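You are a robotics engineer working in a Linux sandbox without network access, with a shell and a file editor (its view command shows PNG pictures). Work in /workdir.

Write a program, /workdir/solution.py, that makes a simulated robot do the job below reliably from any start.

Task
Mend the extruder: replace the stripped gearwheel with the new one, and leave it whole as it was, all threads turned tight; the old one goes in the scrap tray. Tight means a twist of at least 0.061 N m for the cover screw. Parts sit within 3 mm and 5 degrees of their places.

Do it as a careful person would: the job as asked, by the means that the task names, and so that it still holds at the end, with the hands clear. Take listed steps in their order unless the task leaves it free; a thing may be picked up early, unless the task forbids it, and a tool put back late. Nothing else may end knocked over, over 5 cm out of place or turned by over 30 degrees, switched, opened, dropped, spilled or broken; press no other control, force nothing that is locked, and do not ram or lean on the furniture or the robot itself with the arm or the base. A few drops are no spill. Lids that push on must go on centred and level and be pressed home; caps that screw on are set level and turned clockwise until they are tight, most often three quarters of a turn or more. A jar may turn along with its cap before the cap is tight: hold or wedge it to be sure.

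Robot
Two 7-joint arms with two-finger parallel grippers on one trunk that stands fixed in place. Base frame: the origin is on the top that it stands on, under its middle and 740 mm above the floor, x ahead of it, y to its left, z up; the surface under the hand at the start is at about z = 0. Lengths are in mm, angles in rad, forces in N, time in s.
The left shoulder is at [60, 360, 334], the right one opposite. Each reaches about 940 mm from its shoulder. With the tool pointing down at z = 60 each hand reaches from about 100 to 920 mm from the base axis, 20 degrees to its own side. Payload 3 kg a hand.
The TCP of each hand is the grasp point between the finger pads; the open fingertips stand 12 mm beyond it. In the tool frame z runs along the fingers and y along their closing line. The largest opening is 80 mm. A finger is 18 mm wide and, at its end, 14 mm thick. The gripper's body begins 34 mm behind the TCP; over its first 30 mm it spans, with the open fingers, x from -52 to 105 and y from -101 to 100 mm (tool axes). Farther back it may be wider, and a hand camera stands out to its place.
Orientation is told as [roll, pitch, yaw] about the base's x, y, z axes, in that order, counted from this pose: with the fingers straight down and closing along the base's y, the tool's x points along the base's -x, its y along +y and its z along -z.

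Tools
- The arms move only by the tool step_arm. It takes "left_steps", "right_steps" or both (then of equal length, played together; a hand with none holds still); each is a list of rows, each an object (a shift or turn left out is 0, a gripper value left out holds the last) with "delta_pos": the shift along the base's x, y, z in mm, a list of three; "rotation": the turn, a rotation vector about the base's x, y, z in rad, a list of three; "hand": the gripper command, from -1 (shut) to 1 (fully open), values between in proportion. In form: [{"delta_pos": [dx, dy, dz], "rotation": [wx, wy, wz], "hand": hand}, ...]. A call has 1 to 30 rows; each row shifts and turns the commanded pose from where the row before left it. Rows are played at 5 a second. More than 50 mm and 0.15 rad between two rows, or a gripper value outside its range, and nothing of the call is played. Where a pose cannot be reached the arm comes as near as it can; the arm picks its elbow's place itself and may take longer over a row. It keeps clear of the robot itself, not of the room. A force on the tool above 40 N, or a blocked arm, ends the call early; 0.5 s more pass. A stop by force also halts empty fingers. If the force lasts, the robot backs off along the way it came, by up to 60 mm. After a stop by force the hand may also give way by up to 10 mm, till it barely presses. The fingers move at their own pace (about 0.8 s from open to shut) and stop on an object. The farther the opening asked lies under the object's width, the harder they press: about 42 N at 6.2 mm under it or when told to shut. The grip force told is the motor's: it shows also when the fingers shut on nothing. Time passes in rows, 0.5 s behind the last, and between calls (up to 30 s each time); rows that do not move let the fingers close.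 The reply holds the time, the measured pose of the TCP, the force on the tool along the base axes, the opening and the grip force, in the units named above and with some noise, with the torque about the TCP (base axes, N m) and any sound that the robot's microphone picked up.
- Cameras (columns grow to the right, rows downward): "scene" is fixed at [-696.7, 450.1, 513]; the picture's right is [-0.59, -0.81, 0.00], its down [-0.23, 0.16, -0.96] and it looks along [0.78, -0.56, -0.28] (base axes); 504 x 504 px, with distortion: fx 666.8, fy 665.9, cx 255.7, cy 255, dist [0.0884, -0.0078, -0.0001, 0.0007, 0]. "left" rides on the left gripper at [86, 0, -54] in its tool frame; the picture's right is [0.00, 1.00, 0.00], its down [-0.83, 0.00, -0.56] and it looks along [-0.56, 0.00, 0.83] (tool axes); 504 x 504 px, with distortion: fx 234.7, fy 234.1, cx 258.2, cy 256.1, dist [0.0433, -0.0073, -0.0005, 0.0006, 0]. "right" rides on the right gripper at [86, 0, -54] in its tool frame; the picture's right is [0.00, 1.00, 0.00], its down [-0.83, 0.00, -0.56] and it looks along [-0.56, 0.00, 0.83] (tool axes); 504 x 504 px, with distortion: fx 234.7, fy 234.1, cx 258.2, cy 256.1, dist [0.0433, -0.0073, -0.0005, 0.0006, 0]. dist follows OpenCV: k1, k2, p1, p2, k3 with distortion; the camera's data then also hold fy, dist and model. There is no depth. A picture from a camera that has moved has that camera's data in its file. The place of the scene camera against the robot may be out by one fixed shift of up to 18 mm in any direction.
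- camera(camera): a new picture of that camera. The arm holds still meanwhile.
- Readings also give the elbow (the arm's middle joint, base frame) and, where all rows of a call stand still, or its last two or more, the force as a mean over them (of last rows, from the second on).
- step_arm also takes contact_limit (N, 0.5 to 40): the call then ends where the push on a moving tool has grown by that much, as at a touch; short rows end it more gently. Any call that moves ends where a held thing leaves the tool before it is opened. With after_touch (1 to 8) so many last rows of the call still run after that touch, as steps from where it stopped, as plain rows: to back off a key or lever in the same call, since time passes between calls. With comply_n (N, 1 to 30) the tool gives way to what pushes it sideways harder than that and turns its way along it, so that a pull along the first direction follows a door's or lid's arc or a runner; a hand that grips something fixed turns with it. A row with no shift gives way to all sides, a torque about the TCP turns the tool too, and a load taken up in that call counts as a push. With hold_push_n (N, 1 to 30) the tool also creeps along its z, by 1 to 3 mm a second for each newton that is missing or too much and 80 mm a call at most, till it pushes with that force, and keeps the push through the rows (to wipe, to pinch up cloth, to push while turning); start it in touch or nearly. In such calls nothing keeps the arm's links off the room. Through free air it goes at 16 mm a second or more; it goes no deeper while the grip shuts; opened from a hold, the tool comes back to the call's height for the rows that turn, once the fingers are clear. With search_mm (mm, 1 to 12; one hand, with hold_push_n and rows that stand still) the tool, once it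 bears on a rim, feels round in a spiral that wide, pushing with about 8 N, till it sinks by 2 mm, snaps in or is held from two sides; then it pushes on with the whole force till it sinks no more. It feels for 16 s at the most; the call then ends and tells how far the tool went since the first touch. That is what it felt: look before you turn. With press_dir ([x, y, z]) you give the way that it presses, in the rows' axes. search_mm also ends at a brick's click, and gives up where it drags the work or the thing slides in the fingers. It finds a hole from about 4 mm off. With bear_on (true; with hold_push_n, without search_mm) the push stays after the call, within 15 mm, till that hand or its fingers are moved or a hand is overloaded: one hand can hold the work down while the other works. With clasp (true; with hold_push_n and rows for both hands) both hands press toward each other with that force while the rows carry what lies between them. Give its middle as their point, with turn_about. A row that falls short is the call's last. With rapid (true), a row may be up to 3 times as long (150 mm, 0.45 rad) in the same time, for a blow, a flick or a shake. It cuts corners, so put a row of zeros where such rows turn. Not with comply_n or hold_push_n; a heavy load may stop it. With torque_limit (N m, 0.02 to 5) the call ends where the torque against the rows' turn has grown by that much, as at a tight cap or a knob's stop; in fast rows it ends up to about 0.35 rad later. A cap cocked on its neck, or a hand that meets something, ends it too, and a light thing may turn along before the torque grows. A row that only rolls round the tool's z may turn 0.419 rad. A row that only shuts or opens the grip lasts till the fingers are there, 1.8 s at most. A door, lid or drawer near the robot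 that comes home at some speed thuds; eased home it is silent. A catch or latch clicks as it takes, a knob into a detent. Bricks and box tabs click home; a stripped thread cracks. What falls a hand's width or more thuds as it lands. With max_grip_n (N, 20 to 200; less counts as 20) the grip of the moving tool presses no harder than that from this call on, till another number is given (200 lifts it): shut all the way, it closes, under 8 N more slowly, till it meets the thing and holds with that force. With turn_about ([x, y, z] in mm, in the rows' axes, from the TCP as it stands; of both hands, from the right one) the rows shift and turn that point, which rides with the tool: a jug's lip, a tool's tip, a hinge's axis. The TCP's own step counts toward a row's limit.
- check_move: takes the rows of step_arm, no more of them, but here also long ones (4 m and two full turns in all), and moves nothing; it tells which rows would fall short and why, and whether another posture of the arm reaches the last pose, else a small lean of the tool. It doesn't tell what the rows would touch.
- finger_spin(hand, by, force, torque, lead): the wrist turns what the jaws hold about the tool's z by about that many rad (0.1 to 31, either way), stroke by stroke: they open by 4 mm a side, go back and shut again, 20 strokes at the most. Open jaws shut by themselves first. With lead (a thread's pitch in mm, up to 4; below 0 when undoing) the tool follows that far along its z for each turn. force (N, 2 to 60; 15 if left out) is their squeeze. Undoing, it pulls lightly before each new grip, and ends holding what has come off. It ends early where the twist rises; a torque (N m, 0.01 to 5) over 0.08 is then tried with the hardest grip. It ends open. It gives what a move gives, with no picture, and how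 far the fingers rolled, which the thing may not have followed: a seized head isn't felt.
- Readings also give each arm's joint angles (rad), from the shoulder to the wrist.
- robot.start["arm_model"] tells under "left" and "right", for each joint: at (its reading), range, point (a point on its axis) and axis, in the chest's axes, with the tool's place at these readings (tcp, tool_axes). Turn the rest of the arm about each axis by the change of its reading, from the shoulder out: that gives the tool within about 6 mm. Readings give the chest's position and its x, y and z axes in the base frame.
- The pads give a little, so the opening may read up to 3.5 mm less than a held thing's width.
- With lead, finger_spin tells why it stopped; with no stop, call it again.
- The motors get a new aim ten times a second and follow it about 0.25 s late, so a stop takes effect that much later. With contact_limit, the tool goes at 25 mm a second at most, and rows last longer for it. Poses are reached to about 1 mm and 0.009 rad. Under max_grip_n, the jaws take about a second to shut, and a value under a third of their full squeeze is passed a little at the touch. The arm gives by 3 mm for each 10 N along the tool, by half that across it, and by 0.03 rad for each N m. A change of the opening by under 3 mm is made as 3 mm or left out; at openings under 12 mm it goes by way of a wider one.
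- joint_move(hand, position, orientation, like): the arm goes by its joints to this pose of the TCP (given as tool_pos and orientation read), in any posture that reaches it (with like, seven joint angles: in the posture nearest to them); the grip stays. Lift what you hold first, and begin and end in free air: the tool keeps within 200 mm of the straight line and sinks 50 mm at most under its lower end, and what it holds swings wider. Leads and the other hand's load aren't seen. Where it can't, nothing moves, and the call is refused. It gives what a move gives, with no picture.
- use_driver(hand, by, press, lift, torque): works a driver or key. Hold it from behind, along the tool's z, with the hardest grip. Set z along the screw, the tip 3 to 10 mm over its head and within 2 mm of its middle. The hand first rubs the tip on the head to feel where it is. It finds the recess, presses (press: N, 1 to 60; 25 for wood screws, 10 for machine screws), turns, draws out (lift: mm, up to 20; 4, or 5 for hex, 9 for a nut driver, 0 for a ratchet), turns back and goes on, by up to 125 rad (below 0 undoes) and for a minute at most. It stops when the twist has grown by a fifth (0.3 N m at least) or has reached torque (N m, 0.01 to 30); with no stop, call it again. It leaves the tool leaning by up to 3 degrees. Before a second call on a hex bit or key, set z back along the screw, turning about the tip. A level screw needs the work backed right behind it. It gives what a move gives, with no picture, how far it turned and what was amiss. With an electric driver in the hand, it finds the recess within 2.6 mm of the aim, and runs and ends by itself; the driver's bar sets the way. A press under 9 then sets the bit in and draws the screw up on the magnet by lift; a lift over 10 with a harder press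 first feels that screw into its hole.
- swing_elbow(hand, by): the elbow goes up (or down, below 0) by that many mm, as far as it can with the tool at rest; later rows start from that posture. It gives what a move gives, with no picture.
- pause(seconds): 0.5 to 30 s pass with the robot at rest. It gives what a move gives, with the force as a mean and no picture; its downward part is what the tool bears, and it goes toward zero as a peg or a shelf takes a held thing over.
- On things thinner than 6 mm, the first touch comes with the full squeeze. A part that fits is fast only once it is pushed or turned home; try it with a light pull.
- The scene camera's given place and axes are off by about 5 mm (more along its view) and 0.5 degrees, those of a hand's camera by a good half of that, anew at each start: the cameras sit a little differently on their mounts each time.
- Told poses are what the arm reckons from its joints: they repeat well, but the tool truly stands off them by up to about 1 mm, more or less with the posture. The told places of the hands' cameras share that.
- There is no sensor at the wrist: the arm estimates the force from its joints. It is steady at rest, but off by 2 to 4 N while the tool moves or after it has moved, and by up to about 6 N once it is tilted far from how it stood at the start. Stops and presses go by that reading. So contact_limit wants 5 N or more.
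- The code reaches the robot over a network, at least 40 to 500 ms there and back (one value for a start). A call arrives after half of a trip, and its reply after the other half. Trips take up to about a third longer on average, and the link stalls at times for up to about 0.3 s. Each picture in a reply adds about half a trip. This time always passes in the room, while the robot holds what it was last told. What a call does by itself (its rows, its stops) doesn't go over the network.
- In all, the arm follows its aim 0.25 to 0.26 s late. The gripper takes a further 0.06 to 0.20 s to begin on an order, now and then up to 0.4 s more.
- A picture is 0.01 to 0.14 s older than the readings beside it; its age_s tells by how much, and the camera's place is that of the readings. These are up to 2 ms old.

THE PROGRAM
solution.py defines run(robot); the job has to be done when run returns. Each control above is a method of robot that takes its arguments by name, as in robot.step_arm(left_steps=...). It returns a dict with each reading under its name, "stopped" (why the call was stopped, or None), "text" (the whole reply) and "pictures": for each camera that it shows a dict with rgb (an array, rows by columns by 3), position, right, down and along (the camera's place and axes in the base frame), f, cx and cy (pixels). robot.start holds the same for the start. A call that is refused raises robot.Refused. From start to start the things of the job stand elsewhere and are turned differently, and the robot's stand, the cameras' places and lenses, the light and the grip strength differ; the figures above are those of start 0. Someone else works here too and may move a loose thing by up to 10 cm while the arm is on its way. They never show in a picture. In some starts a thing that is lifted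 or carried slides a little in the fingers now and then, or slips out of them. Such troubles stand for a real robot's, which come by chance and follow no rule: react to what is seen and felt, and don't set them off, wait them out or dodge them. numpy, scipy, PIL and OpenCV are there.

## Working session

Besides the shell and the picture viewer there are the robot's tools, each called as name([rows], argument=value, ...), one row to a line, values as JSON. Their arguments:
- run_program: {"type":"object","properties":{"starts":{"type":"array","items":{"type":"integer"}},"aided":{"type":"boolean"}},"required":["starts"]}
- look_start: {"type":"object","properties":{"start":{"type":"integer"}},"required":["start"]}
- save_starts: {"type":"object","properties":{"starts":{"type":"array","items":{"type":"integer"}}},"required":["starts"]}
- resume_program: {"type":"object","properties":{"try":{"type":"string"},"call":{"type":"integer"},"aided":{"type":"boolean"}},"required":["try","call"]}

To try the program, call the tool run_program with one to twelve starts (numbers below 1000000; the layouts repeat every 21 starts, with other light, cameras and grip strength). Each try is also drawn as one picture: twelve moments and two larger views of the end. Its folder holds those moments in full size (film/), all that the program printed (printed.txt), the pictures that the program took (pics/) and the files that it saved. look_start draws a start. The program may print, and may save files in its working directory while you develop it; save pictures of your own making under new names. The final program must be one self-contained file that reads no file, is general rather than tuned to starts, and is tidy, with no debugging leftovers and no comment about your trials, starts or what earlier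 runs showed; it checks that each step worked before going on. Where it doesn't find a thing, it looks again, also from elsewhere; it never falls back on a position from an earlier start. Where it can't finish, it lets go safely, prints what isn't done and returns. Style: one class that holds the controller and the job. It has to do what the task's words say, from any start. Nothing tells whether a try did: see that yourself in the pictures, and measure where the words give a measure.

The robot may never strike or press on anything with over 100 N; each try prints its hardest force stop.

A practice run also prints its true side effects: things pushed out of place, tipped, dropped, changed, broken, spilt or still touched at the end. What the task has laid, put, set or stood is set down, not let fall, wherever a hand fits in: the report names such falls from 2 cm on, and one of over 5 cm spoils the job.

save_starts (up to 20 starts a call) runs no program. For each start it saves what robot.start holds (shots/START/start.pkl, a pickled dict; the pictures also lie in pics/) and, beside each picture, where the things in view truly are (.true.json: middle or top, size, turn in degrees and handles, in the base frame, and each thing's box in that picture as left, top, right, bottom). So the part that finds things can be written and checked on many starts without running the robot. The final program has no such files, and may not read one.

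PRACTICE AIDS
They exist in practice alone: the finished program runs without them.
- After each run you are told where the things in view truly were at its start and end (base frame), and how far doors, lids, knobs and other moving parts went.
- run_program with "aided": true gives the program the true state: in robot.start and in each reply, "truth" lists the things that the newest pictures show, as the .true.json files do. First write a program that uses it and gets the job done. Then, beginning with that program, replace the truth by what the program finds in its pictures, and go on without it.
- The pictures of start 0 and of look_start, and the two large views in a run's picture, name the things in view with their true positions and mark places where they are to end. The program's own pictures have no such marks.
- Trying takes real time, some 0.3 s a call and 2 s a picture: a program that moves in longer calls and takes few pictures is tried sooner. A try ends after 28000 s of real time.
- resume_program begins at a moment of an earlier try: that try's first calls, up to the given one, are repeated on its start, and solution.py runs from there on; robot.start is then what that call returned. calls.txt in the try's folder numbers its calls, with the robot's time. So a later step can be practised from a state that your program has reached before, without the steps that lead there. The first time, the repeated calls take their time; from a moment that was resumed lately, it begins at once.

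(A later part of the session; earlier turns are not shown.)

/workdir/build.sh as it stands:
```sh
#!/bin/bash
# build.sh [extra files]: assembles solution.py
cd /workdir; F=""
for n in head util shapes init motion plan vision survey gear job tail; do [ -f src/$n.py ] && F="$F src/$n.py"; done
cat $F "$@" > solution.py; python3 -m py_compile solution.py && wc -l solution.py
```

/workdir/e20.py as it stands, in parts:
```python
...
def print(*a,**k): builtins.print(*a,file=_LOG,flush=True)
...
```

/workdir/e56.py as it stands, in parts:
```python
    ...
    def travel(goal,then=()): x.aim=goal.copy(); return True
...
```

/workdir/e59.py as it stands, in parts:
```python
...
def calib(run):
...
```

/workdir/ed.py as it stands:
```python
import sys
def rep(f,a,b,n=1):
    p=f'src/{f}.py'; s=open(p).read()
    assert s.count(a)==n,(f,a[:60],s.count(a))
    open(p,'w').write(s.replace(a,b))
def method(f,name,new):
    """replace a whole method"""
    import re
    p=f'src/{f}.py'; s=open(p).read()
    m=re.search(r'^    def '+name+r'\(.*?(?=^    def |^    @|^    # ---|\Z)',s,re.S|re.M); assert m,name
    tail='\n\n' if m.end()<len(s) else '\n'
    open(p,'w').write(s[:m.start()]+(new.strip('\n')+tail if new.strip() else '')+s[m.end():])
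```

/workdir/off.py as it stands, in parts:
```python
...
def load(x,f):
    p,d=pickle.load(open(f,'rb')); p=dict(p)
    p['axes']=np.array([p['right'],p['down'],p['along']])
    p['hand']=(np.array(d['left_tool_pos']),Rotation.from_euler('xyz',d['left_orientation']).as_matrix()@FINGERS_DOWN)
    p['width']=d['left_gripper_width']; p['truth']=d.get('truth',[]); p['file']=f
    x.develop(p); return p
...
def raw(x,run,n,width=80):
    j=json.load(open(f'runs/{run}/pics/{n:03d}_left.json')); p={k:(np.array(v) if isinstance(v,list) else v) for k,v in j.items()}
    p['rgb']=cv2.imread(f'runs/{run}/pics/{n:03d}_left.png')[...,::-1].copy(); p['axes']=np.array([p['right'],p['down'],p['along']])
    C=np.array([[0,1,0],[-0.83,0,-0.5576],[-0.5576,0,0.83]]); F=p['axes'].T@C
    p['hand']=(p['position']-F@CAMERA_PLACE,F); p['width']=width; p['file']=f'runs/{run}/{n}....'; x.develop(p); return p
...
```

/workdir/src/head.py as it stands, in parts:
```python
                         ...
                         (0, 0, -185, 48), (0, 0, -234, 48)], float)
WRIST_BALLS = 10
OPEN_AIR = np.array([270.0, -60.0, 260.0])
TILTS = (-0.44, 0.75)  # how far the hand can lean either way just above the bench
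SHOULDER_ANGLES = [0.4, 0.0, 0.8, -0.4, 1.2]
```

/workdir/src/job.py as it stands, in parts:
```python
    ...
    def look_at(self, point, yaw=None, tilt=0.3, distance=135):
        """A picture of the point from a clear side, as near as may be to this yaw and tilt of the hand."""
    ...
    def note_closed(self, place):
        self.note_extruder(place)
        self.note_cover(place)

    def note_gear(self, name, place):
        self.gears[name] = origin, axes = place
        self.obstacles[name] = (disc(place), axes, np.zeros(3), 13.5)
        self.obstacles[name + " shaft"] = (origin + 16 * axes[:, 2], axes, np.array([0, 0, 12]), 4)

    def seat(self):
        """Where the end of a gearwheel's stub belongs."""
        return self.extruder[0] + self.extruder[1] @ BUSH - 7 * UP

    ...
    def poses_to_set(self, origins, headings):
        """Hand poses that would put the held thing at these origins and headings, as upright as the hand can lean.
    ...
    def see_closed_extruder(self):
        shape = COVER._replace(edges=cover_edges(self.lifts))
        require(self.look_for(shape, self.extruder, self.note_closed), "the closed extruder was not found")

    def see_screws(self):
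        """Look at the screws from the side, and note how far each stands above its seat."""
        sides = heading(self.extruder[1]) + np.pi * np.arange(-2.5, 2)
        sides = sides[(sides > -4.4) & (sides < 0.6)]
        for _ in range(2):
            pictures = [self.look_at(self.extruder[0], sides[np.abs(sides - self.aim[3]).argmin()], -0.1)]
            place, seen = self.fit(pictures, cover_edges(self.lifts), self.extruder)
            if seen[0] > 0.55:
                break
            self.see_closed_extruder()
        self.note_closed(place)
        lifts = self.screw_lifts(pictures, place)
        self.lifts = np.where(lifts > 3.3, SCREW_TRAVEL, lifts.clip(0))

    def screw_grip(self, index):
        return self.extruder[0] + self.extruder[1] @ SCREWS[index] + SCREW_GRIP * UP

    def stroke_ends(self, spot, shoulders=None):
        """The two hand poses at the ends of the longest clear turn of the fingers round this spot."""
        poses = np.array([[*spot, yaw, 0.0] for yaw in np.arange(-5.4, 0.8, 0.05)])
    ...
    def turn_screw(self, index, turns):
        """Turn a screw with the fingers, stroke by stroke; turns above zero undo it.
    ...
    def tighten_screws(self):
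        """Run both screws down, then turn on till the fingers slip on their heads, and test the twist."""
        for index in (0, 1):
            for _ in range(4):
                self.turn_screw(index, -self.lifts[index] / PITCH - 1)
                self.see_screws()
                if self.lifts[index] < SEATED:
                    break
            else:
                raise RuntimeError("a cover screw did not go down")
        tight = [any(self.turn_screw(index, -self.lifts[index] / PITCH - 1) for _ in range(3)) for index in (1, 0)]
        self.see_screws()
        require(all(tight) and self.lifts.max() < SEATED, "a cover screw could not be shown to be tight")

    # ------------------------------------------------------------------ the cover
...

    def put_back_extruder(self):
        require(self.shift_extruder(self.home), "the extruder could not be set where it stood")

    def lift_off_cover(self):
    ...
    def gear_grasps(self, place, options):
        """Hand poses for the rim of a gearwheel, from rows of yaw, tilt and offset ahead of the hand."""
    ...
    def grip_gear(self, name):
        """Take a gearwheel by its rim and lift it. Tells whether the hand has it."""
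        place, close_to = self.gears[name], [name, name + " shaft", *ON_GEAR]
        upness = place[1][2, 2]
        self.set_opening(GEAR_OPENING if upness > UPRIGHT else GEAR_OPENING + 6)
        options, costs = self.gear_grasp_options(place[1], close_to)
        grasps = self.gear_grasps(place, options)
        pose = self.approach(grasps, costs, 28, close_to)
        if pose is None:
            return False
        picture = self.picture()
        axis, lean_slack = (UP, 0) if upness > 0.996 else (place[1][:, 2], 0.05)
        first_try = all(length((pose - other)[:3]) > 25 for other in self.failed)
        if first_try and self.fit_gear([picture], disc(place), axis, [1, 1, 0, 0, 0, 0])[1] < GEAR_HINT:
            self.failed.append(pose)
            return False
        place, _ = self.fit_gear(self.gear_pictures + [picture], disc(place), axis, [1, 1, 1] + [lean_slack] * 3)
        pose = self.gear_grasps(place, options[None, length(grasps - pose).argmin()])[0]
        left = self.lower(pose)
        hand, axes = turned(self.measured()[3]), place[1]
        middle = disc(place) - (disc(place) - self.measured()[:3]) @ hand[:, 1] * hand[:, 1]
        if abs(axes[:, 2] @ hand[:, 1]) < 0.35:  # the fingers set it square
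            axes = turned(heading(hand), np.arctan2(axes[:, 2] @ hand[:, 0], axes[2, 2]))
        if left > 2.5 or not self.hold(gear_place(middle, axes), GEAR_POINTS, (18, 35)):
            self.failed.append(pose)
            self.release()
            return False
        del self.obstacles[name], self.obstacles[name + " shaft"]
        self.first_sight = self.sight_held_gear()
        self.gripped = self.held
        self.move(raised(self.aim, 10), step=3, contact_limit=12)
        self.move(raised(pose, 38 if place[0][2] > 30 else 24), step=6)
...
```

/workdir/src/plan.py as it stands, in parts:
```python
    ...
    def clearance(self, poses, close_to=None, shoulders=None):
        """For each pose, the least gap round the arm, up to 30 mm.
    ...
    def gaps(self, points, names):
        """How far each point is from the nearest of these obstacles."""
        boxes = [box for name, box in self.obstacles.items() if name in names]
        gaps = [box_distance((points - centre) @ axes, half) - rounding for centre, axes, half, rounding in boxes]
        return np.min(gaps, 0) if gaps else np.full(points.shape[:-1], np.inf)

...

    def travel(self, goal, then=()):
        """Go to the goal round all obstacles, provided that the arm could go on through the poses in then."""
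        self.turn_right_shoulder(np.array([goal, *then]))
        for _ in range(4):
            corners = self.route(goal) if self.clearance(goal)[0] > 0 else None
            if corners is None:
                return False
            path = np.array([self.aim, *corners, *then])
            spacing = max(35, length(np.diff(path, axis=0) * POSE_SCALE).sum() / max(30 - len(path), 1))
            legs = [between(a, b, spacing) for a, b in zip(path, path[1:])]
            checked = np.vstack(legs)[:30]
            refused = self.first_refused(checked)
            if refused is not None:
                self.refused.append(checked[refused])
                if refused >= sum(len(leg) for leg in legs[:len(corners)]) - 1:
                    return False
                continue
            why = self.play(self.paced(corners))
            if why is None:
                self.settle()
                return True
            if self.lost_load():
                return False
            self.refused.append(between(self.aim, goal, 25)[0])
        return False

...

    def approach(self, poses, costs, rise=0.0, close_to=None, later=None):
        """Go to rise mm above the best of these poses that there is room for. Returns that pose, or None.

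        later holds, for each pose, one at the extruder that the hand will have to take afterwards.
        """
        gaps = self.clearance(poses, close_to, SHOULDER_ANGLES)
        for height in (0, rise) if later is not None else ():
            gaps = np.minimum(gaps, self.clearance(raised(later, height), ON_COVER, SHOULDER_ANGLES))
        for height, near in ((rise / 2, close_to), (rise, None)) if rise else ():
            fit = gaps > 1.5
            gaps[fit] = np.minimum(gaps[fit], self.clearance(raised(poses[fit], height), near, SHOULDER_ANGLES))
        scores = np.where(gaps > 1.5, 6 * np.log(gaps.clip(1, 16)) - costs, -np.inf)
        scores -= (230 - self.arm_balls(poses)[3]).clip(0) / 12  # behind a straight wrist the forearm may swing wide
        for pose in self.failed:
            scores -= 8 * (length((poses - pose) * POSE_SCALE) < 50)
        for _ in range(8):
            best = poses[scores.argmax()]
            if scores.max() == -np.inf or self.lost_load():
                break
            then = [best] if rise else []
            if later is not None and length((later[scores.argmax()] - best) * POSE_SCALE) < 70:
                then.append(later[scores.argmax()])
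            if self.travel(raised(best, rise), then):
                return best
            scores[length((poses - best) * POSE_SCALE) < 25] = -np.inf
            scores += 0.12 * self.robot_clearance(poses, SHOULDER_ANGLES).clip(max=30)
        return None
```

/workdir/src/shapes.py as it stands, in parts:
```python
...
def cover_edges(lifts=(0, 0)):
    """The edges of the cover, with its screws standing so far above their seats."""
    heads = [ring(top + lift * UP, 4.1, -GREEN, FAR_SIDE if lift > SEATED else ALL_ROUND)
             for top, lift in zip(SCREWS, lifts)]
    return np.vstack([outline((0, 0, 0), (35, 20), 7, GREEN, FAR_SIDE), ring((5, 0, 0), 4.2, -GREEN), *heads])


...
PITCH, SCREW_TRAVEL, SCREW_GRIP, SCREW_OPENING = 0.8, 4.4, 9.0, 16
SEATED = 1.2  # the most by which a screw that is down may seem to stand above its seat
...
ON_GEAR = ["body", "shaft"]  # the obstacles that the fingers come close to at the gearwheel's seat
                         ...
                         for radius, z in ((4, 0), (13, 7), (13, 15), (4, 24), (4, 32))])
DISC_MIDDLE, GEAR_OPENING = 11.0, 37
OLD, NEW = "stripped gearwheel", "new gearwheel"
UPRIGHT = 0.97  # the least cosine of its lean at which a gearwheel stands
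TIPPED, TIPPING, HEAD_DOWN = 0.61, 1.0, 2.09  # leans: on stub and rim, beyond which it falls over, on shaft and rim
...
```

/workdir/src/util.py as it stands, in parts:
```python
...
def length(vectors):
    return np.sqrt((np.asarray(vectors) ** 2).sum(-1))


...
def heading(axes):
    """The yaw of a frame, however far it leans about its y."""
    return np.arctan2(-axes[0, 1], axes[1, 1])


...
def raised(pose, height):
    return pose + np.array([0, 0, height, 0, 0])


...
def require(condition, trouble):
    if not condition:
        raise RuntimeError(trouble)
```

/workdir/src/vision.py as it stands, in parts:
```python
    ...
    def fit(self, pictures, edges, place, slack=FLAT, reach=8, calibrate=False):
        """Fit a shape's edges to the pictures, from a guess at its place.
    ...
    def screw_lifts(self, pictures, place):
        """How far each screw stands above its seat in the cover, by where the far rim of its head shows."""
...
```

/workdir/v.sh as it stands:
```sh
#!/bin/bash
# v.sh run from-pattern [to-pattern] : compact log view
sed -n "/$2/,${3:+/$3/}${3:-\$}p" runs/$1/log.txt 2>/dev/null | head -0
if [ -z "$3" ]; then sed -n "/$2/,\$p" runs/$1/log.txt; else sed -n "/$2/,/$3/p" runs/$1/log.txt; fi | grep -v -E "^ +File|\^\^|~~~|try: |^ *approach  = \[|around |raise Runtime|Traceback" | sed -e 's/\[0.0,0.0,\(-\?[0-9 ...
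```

```bash
cd /workdir && cat > ed63.py <<'E'
from ed import *
method('job','see_screws','''    def see_screws(self):
        """Look at the screws from the side, and note how far each stands above its seat.

        If one seems to be neither down nor free, the other side has the last word.
        """
        sides = heading(self.extruder[1]) + np.pi * np.arange(-2.5, 2)
        for side in sorted(sides[(sides > -4.4) & (sides < 0.6)], key=lambda side: abs(side - self.aim[3])):
            for _ in range(2):
                pictures = [self.look_at(self.extruder[0], side, -0.1)]
                place, seen = self.fit(pictures, cover_edges(self.lifts), self.extruder)
                if seen[0] > 0.55:
                    break
                self.see_closed_extruder()
            self.note_closed(place)
            lifts = self.screw_lifts(pictures, place)
            self.lifts = np.where(lifts > 3.3, SCREW_TRAVEL, lifts.clip(0))
            if all(lift < SEATED or lift == SCREW_TRAVEL for lift in self.lifts):
                return
''')
rep('job','''        tight = [any(self.turn_screw(index, -self.lifts[index] / PITCH - 1) for _ in range(3)) for index in (1, 0)]
        self.see_screws()
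        require(all(tight) and self.lifts.max() < SEATED, "a cover screw could not be shown to be tight")
''','''        tight = [any(self.turn_screw(index, -self.lifts[index] / PITCH - 1) for _ in range(3)) for index in (1, 0)]
        require(all(tight), "a cover screw could not be shown to be tight")
''')
rep('job','''    def put_back_extruder(self):
''','''    def put_back_extruder(self):
        self.see_closed_extruder()
''')
rep('job','''        """Take a gearwheel by its rim and lift it. Tells whether the hand has it."""''','''        """Take a gearwheel by its rim or, in a tight spot, by its shaft, and lift it. Tells whether the hand has it."""''')
rep('job','''        grasps = self.gear_grasps(place, options)
        pose = self.approach(grasps, costs, 28, close_to)
        if pose is None:
            return False
''','''        for height, weight, leeway in ((0, 1, 0), (SHAFT_GRIP * (upness > UPRIGHT), 0.2, LEEWAY)):
            grasps = raised(self.gear_grasps(place, options), height)
            pose = self.approach(grasps, weight * costs, 28, close_to, leeway=leeway)
            if pose is not None:
                break
        else:
            return False
''')
rep('job','''        pose = self.gear_grasps(place, options[None, length(grasps - pose).argmin()])[0]
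''','''        pose = raised(self.gear_grasps(place, options[None, length(grasps - pose).argmin()])[0], height)
''')
rep('job','''GEAR_POINTS, (18, 35)):''','''GEAR_POINTS, (5.2, 12) if height else (18, 35)):''')
rep('shapes','''DISC_MIDDLE, GEAR_OPENING = 11.0, 37
''','''DISC_MIDDLE, GEAR_OPENING = 11.0, 37
SHAFT_GRIP = 15.0  # how much higher the fingers are on its shaft than on its rim
''')
rep('head','''WRIST_BALLS = 10
''','''WRIST_BALLS = 10
LEEWAY = 3.0  # by how much these boxes and balls are taken to be too large where there is no other way
''')
rep('plan','def travel(self, goal, then=()):','def travel(self, goal, then=(), leeway=0.0):')
rep('plan','if self.clearance(goal)[0] > 0 else None','if self.clearance(goal)[0] > -leeway else None')
rep('plan','close_to=None, later=None):','close_to=None, later=None, leeway=0.0):')
rep('plan','''            fit = gaps > 1.5
''','''            fit = gaps > 1.5 - leeway
''')
rep('plan','''        scores = np.where(gaps > 1.5, 6 * np.log(gaps.clip(1, 16)) - costs, -np.inf)
''','''        scores = np.where(gaps > 1.5 - leeway, 6 * np.log((gaps + leeway).clip(1, 16)) - costs, -np.inf)
''')
rep('plan','if self.travel(raised(best, rise), then):','if self.travel(raised(best, rise), then, leeway):')
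E
python3 ed63.py; awk 'length>120' src/*.py
cat > e63.py <<'E'
exec(open('e59.py').read().split("if __name__")[0])
# screw readings in all side views of run 053
import sys
for k in range(221,233):
    run=f'053_start{k}'; x,N=calib(run); out=[]
    for n in N[8:]:
        j=json.load(open(f'runs/{run}/pics/{n:03d}_left.json')); al=np.array(j['along']); pos=np.array(j['position'])
        if not (150<pos[2]<215 and length(pos[:2]-x.extruder[0][:2])<150 and abs(al[1])<0.22 and -al[2]<0.86): continue
        p=raw(x,run,n,16); place,seen=x.fit([p],cover_edges((0,0)),x.extruder,reach=10)
        if seen[0]>0.55: out.append(f"{n}{'+-'[int(al[0]>0)]}{x.screw_lifts([p],place).round(1).tolist()}")
    print(k,*out,flush=True)
E
export OMP_NUM_THREADS=1 OPENBLAS_NUM_THREADS=1; python3 e63.py
```

```text
221 95-[4.3, 0.1] 151-[4.5, 4.4] 333+[-0.1, 4.2] 379+[0.1, -0.1] 437-[0.1, 0.4]
222 92-[4.1, 0.3] 148-[4.7, 4.7] 328+[0.2, 4.5] 374+[0.1, 0.5]
223 93-[4.6, 0.2] 149-[4.1, 4.1] 335+[-0.0, 4.2] 380+[0.1, 0.1] 425-[0.3, 0.3]
224 95-[4.6, 0.2] 152-[4.4, 4.4] 348+[-0.1, 4.2] 394+[-0.0, -0.2] 439-[0.1, 0.4]
225 92-[4.5, 0.2] 148-[4.4, 4.9]
226 95-[5.2, 0.6] 192+[4.3, 4.4] 444+[-0.0, 4.2] 545+[0.1, 0.1] 602-[0.6, 0.8]
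227 93-[4.4, 0.4] 149-[4.1, 4.5] 420+[0.2, 4.3] 466+[0.2, -0.2] 515-[0.1, 0.3]
228 93-[4.4, 0.5] 145-[4.2, 5.0] 335+[-0.0, 4.4] 381+[0.1, -0.0] 425-[0.3, 0.7]
229 94-[6.3, 1.3] 191+[4.6, 4.9] 371+[0.3, 4.5] 470+[0.6, 0.6] 536-[1.7, 0.9]
230 94-[4.4, 0.2] 150-[4.8, 4.1] 333+[0.4, 4.4] 379+[0.3, 0.3] 424-[0.4, 0.3]
231 94-[5.0, 0.9] 192+[4.3, 4.2] 464+[0.1, 4.4] 550+[0.1, -0.0] 600-[0.2, 1.0]
232 93-[4.3, 0.1] 149-[4.6, 4.3] 331+[-0.0, 4.1] 377+[-0.0, -0.2] 422-[-0.1, 0.1]
```

```bash
cd /workdir && ./build.sh dev.py
```

```text
1826 solution.py
```

run_program(starts=[225,229], aided=true)

```text
start 225: the program ran to its end; ended at 627 s after 385 calls; force stops 0; side effects: none; picture: runs/054_start225/film.png
truly, at the start (base frame, mm): gearwheel middle [223.0, -365.0, 20.0], turned -156.0 degrees; extruder cover middle [253.0, -205.0, 70.0], turned -90.0 degrees; cover screw middle [253.0, -178.0, 75.0], turned -90.0 degrees; cover screw middle [253.0, -232.0, 75.0], turned -90.0 degrees; stripped gearwheel middle [253.0, -210.0, 62.0], turned -90.0 degrees; red hex driver middle [268.0, -420.0, 78.0], turned -80.0 degrees; extruder leaflet middle [502.0, -215.0, 133.0], turned -91.0 degrees; blue hex driver middle [363.0, 90.0, 83.0], turned -90.0 degrees; purple knob middle [225.0, -551.0, 10.0], turned -75.0 degrees; tool stand middle [226.0, -381.0, 23.0], turned -80.0 degrees; brown mailer left lid wing middle [276.0, -652.0, 2.0], turned to 0.0 degrees (shut 90.0, open 0.0); brown mailer left back ear middle [184.0, -638.0, 2.0], turned to 0.0 degrees (shut 90.0, open 0.0); extruder body middle [253.0, -205.0, 37.0], turned -90.0 degrees; scrap tray middle [248.0, -55.0, 13.0], turned -90.0 degrees; mailer leaflet middle [554.0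, -760.0, 133.0], turned -90.0 degrees; brown mailer tuck flap middle [360.0, -760.0, 2.0], turned to -0.0 degrees (shut 90.0, open 0.0)
truly, at the end (base frame, mm): gearwheel middle [252.0, -208.0, 62.0], turned -48.0 degrees; extruder cover middle [253.0, -203.0, 70.0], turned -91.0 degrees; cover screw middle [253.0, -176.0, 75.0], turned 164.0 degrees; cover screw middle [252.0, -230.0, 75.0], turned 143.0 degrees; stripped gearwheel middle [248.0, -56.0, 20.0], turned 115.0 degrees; scrap top [248.0, -55.0, 4.0], turned -90.0 degrees; scrap tray middle [248.0, -55.0, 13.0], turned -90.0 degrees; extruder body middle [252.0, -203.0, 37.0], turned -91.0 degrees; extruder leaflet middle [502.0, -215.0, 133.0], turned -91.0 degrees; tool stand middle [226.0, -381.0, 23.0], turned -80.0 degrees
truly, parts that move: brown mailer left lid wing turns from 90 (shut) to 0 (open) degrees: 0 at the start, 0 to 0 on the way, 0 at the end; brown mailer left back ear turns from 90 (shut) to 0 (open) degrees: 0 at the start, 0 to 0 on the way, 0 at the end; brown mailer tuck flap turns from 90 (shut) to 0 (open) degrees: -0 at the start, -0 to -0 on the way, -0 at the end; brown mailer left inner wall turns from 90 (shut) to 0 (open) degrees: 0 at the start, 0 to 0 on the way, 0 at the end; brown mailer left wall top turns from 90 (shut) to 0 (open) degrees: 0 at the start, 0 to 0 on the way, 0 at the end; brown mailer lid turns from 90 (shut) to 0 (open) degrees: -0 at the start, -0 to -0 on the way, -0 at the end; brown mailer back wall turns from 90 (shut) to 0 (open) degrees: -0 at the start, -0 to -0 on the way, -0 at the end

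start 229: the program ran to its end; ended at 860 s after 589 calls; force stops 0; side effects: none; picture: runs/054_start229/film.png
truly, at the start (base frame, mm): gearwheel middle [315.0, -410.0, 16.0], turned -10.0 degrees; extruder cover middle [253.0, -305.0, 70.0], turned -90.0 degrees; cover screw middle [253.0, -278.0, 75.0], turned -90.0 degrees; cover screw middle [253.0, -332.0, 75.0], turned -90.0 degrees; stripped gearwheel middle [253.0, -310.0, 62.0], turned -90.0 degrees; scrap top [248.0, -155.0, 4.0], turned -90.0 degrees; extruder leaflet middle [474.0, -306.0, 133.0], turned -88.0 degrees; red hex driver middle [204.0, -519.0, 78.0], turned -104.0 degrees; extruder body middle [253.0, -305.0, 37.0], turned -90.0 degrees; blue hex driver middle [363.0, -10.0, 83.0], turned -90.0 degrees; tool stand middle [183.0, -466.0, 23.0], turned -104.0 degrees; purple knob middle [225.0, -651.0, 10.0], turned -75.0 degrees; print head leaflet middle [532.0, 235.0, 133.0], turned -90.0 degrees; scrap tray middle [248.0, -155.0, 13.0], turned -90.0 degrees; front cowl middle [345.0, 105.0, 15.0], turned -90.0 degrees; brown mailer left lid wing middle [276.0, -752.0, 2.0], turned to 0.0 degrees (shut 90.0, open 0.0)
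truly, at the end (base frame, mm): gearwheel middle [254.0, -310.0, 62.0], turned 99.0 degrees; extruder cover middle [254.0, -305.0, 70.0], turned -91.0 degrees; cover screw middle [254.0, -278.0, 75.0], turned -150.0 degrees; cover screw middle [254.0, -332.0, 75.0], turned -167.0 degrees; stripped gearwheel middle [248.0, -155.0, 20.0], turned 133.0 degrees; scrap top [248.0, -155.0, 4.0], turned -90.0 degrees; blue hex driver middle [363.0, -10.0, 83.0], turned -90.0 degrees; fan grille middle [258.0, 5.0, 16.0], turned -90.0 degrees; scrap tray middle [248.0, -155.0, 13.0], turned -90.0 degrees; cowl screw middle [253.0, 79.0, 17.0], turned -90.0 degrees; cowl screw middle [253.0, 121.0, 17.0], turned -90.0 degrees; front cowl middle [345.0, 105.0, 15.0], turned -90.0 degrees; extruder body middle [254.0, -305.0, 37.0], turned -91.0 degrees; extruder leaflet middle [474.0, -306.0, 133.0], turned -88.0 degrees; print head jig middle [308.0, 235.0, 33.0], turned -90.0 degrees; print head board middle [308.0, 235.0, 26.0], turned -90.0 degrees
truly, parts that move: brown mailer left lid wing turns from 90 (shut) to 0 (open) degrees: 0 at the start, 0 to 0 on the way, 0 at the end; brown mailer left inner wall turns from 90 (shut) to 0 (open) degrees: 0 at the start, 0 to 0 on the way, 0 at the end; brown mailer left wall top turns from 90 (shut) to 0 (open) degrees: 0 at the start, 0 to 0 on the way, 0 at the end
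```

```bash
cd /workdir; W=200 ./v.sh 054_start225 '> fit_new_gear' '> put_on_cover' | head -60; echo; W=200 ./v.sh 054_start229 '> tighten_screws' | grep -v "^approach\|^fit " | cut -c1-260 | tail -48
```

```text
> fit_new_gear t=309.6 
pic28 t=313.4 [231.0,-202.6,107.0,-3.2,0.2] w=37.3
fit = (<[252.7,-204.2,78.3] -89.8> [0.75]) 
> find_gear t=313.4 (new gearwheel)
joint_move t=314.4 [0.354, -0.339, -1.899]
pic29 t=318.2 [230.4,-366.0,96.4,-3.4,0] w=37.3
joint_move t=322.2 [0.354, -0.339, -1.899]
pic30 t=325.4 [230.2,-365.5,97.2,-3.4,0] w=37.3
fit_gear = (<[222.5,-365.1,5.2] [0,1.4,-21.1]> 2.83) 
brownness = 0.08574608 
> grip_gear t=325.4 
pic31 t=330.0 [219.5,-363.6,53.9,-3.5,0] w=37.3
fit_gear = (<[223.2,-365.2,5.2] 0> 2.75) 
fit_gear = (<[222.6,-365.2,4.7] 0> 2.78) 
! t=334.0 step_arm {'stopped': "stopped in row 6 (left hand): touch"} [218.9, -363.8, 27.2] [0.3, -0.2, 0.9]
lower ([218.86,-363.76,25.19,-3.5,0]) = 2.01 
hold = True 
pic32 t=334.9 [218.9,-363.7,27.1,-3.5,0] w=24.1 new[223,-365,19]y-156t1
fit_gear = (<[222.3,-365.1,5.4] [0,1.6,-20.3]> 2.44) 
sight_held_gear = [4.02,10.74,-0.03] 
grip_gear = True cpu 3
> insert_gear t=338.0 
pic33 t=344.5 [252.3,-212.8,107.0,-1.58,0] w=24.1 new[252,-209,99]y-46t1
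fit = (<[252.8,-204.5,78.3] -89.7> [0.9]) 
pic34 t=344.5 [252.3,-212.8,107.0,-1.58,0] w=24.1
fit_gear = (<[252.2,-209.8,83.5] [0,0.1,-90.4]> 2.35) 
sight_held_gear = [2.98,12.51,0] 
see_held_gear () = False 
> feel_home t=345.9 
! t=349.8 step_arm {'stopped': "stopped in row 8 (left hand): touch"} [252.9, -213.6, 75.4] [0, 1.1, 0.9]
lower ([252.68,-213.51,68.41,-1.58,0] 2 11) = 6.99 
! t=354.4 step_arm {'stopped': "stopped in row 13 (left hand): touch"} [252.9, -213.0, 69.4] [0.8, 0.2, 1.4]
lower ([252.29,-212.71,68.41,-1.58,0] 2 11) = 0.99 
! t=356.4 step_arm {'stopped': "stopped in row 6 (left hand): touch"} [252.9, -213.0, 69.4] [0.4, 0.4, 1.2]
feel_home = True 
insert_gear = True 
pic35 t=360.6 [251.3,-226.5,107.2,-1.6,0.2] w=37.3 new[253,-209,62]y-46t0
fit = (<[253.0,-204.1,78.3] -89.8> [0.92]) 
> find_gear t=360.6 (new gearwheel)
pic36 t=362.7 [252.0,-250.9,100.2,-1.6,0.6] w=37.3
pic37 t=364.9 [252.7,-219.4,116.1,-1.6,0.01] w=37.3
fit_gear = (<[252.2,-209.5,46.3] [0,1.6,9.6]> 2.63) 
brownness = 0.055151567 
> put_on_cover t=364.9 

> tighten_screws t=568.0 
> turn_screw t=568.0 (0 -6.50)
pic62 t=577.4 [255.2,-279.8,114.1,0.55,0] w=16.4 cov[255,-306,70]y-89t0 scr[254,-279,80]y110t0 scr[255,-333,80]y95t0
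lower ([254.68,-279.07,96.7,0.55,0]) = -0.30 
[6.2 -0.07][6.3 0.03][6.3 0.02][6.3 -0.02][6.2 0.07][6.2 0.03][6.9 0.08][6.9 0.16] turn_screw = False 
pic63 t=651.2 [257.0,-306.3,137.6,-3.2,-0.2] w=16.0 new[255,-310,62]y99t0 cov[255,-305,70]y-89t0 scr[254,-278,75]y-147t0 scr[255,-332,80]y94t0 bod[255,-305,37]y-89t0
screw_lifts = [0.5,4.8] 
> turn_screw t=651.2 (1 -6.50)
pic64 t=655.3 [255.7,-331.6,113.5,-1.95,0] w=16.0
lower ([256.12,-332.04,96.7,-1.95,0]) = -0.00 
[6.2 0.04][6.3 0.16][6.2 -0.04][6.2 0.08][6.3 0.06][6.2 0.19][6.3 0.04][6.2 0.09][6.3 0.07][6.3 0.03][6.3 -0.04][6.2 0.01][6.3 -0.02][6.2 0.11][6.2 0.05][6.2 0.13][6.2 -0.06][6.9 -0.05][6.9 -0.1][6.9 
pic65 t=783.0 [257.2,-304.8,137.2,-3.2,-0.2] w=16.0 new[254,-310,62]y99t0 cov[254,-305,70]y-90t0 scr[254,-278,75]y-148t0 scr[254,-332,75]y-164t0 bod[254,-305,37]y-90t0
screw_lifts = [0.3,0.3] 
> turn_screw t=783.0 (1 -1.37)
pic66 t=787.0 [254.1,-331.0,114.3,-1.95,0] w=16.0
lower ([254.35,-331.58,92.6,-1.95,0]) = -0.30 
[6.7 0.08][6.6 0.02][6.6 0.26][6.6 -0.04][6.6 0.03] ! t=819.7 step_arm {'stopped': 'stopped in row 5 (left hand): the torque grew by the amount asked; the commanded pose is now the measured one'} [254
[6.9 0.15] turn_screw = True 
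> turn_screw t=823.0 (0 -1.37)
pic67 t=830.0 [254.8,-277.4,114.8,0.55,0] w=15.8 cov[254,-305,70]y-91t0 scr[254,-332,75]y-167t0 bod[254,-305,37]y-91t0
lower ([254.61,-277.85,92.6,0.55,0]) = -0.70 
[6.9 0.11][6.9 0.04] ! t=852.3 step_arm {'stopped': 'stopped in row 5 (left hand): the torque grew by the amount asked; the commanded pose is now the measured one'} [253.7, -277.7, 92.5] [-0.4, 1.4, 0
[6.2 0.05] turn_screw = True 
pic68 t=857.2 [276.9,-304.6,133.5,-0.01,0.2] w=16.2 scr[254,-278,75]y-150t0
> shift_extruder t=857.2 (<[253.7,-304.7,78.3] -89.8>)
shift_extruder = True 
The extruder is mended.
> withdraw t=857.2 
mount [ 3.19 -0.41 1.08 -0.03 -0.02 -0.02]
END 589 859.9
```

```bash
cd /workdir && for d in runs/053_start2{21,22,23,24,25,26,27,28,29,30,31,32} runs/054*; do echo $d $(stat -c %y $d/pics/000_left.png $d/pics/$(ls $d/pics | tail -1) $d/calls.txt | cut -c12-19); done; stat -c '%y %n' runs/054_start22*/p001*.pkl runs/054_start22*/log.txt | cut -c12-19,36-
cat > e64.py <<'E'
exec(open('e59.py').read().split("if __name__")[0])
run='053_start225'; x,N=calib(run)
x.obstacles,x.extruder,pl=pickle.load(open('tmp/s225.pkl','rb')); x.note_gear(NEW,pl); x.opening=37; x.aim=np.array([270,-280,150,-1,0.2])
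x.gear_pictures=[raw(x,run,n,37) for n in (256,259)]; x.state=dict(x.state); x.state['right_joint angles']=[0.4]
def play(poses,**o): x.aim=np.array(poses[-1]); x.state['left_tool_pos']=x.aim[:3]; x.state['left_orientation']=[0,x.aim[4],x.aim[3]]; print('play',len(poses),x.aim,x.clearance(np.array(poses),[NEW,NEW+' shaft']).min().round(1))
x.play=play; x.first_refused=lambda p:None; x.picture=lambda: x.gear_pictures[0]; x.sight_held_gear=lambda: None
def park(a): x.state['right_joint angles']=[a]; print('park',a); return True
x.park_right_arm=park
def grip(o): x.state['left_gripper_width']=o or 6.5; x.opening=o or 8.5; return o or 6.5
x.grip=grip; play([x.aim])
t0=time.time(); print(x.grip_gear(NEW),x.held,time.time()-t0)
H=np.arange(0,6.28,0.1); P=x.poses_to_set(np.tile(x.seat(),(len(H),1)),H); print(x.approach(P,np.abs(P[:,3]+np.pi/2),38,ON_GEAR),time.time()-t0)
E
export OMP_NUM_THREADS=1 OPENBLAS_NUM_THREADS=1; python3 e64.py
```

```text
runs/053_start221 00:00:00 00:00:00 00:00:00
runs/053_start222 00:00:00 00:00:00 00:00:00
runs/053_start223 00:00:00 00:00:00 00:00:00
runs/053_start224 00:00:00 00:00:00 00:00:00
runs/053_start225 00:00:00 00:00:00 00:00:00
runs/053_start226 00:00:00 00:00:00 00:00:00
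runs/053_start227 00:00:00 00:00:00 00:00:00
runs/053_start228 00:00:00 00:00:00 00:00:00
runs/053_start229 00:00:00 00:00:00 00:00:00
runs/053_start230 00:00:00 00:00:00 00:00:00
runs/053_start231 00:00:00 00:00:00 00:00:00
runs/053_start232 00:00:00 00:00:00 00:00:00
runs/054_start225 00:00:00 00:00:00 00:00:00
runs/054_start229 00:00:00 00:00:00 00:00:00
06:20:35 runs/054_start225/p001_survey.pkl
06:20:38 runs/054_start229/p001_survey.pkl
06:40:08 runs/054_start225/log.txt
06:48:18 runs/054_start229/log.txt
play 1 [ 270.  -280.   150.    -1.     0.2] 30.0
play 34 [ 223.92 -395.73   68.29   -3.3    -0.  ] -1.4
play 6 [ 224.07 -395.56   40.36   -3.3    -0.  ] -1.3
play 4 [ 224.07 -395.56   50.36   -3.3    -0.  ] -1.1
play 3 [ 224.07 -395.56   64.36   -3.3    -0.  ] -1.1
True (array([ 0. ,  0. , 35.5]), array([[-1.,  0., -0.],
       [ 0.,  1.,  0.],
       [ 0., -0., -1.]])) 10.548755645751953
None 10.581928014755249
```

```bash
cd /workdir && sed -i "s/x.note_gear(NEW,pl); x.opening=37; x.aim/x.note_gear(NEW,pl); del x.obstacles['cover'],x.obstacles['screws']; x.opening=37; x.aim/" e64.py && export OMP_NUM_THREADS=1 OPENBLAS_NUM_THREADS=1 && python3 e64.py; ./build.sh; awk 'length>120' solution.py; grep -c "pickle\|Spy" solution.py
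```

```text
play 1 [ 270.  -280.   150.    -1.     0.2] 30.0
play 34 [ 223.92 -395.73   68.29   -3.3    -0.  ] -1.4
play 6 [ 224.07 -395.56   40.36   -3.3    -0.  ] -1.3
play 4 [ 224.07 -395.56   50.36   -3.3    -0.  ] -1.1
play 3 [ 224.07 -395.56   64.36   -3.3    -0.  ] -1.1
True (array([ 0. ,  0. , 35.5]), array([[-1.,  0., -0.],
       [ 0.,  1.,  0.],
       [ 0., -0., -1.]])) 8.238592863082886
play 36 [ 252.74 -209.93  119.5    -1.58   -0.  ] 2.0
[ 252.74 -209.93   81.5    -1.58   -0.  ] 8.520634174346924
1745 solution.py
0
```

```bash
cd /workdir && cp solution.py old/solution_055.py && rm -rf old/src_055 && cp -r src old/src_055 && python3 -c "import solution; print(solution.run)"
```

```text
<function run at 0x7f7aa36c0360>
```

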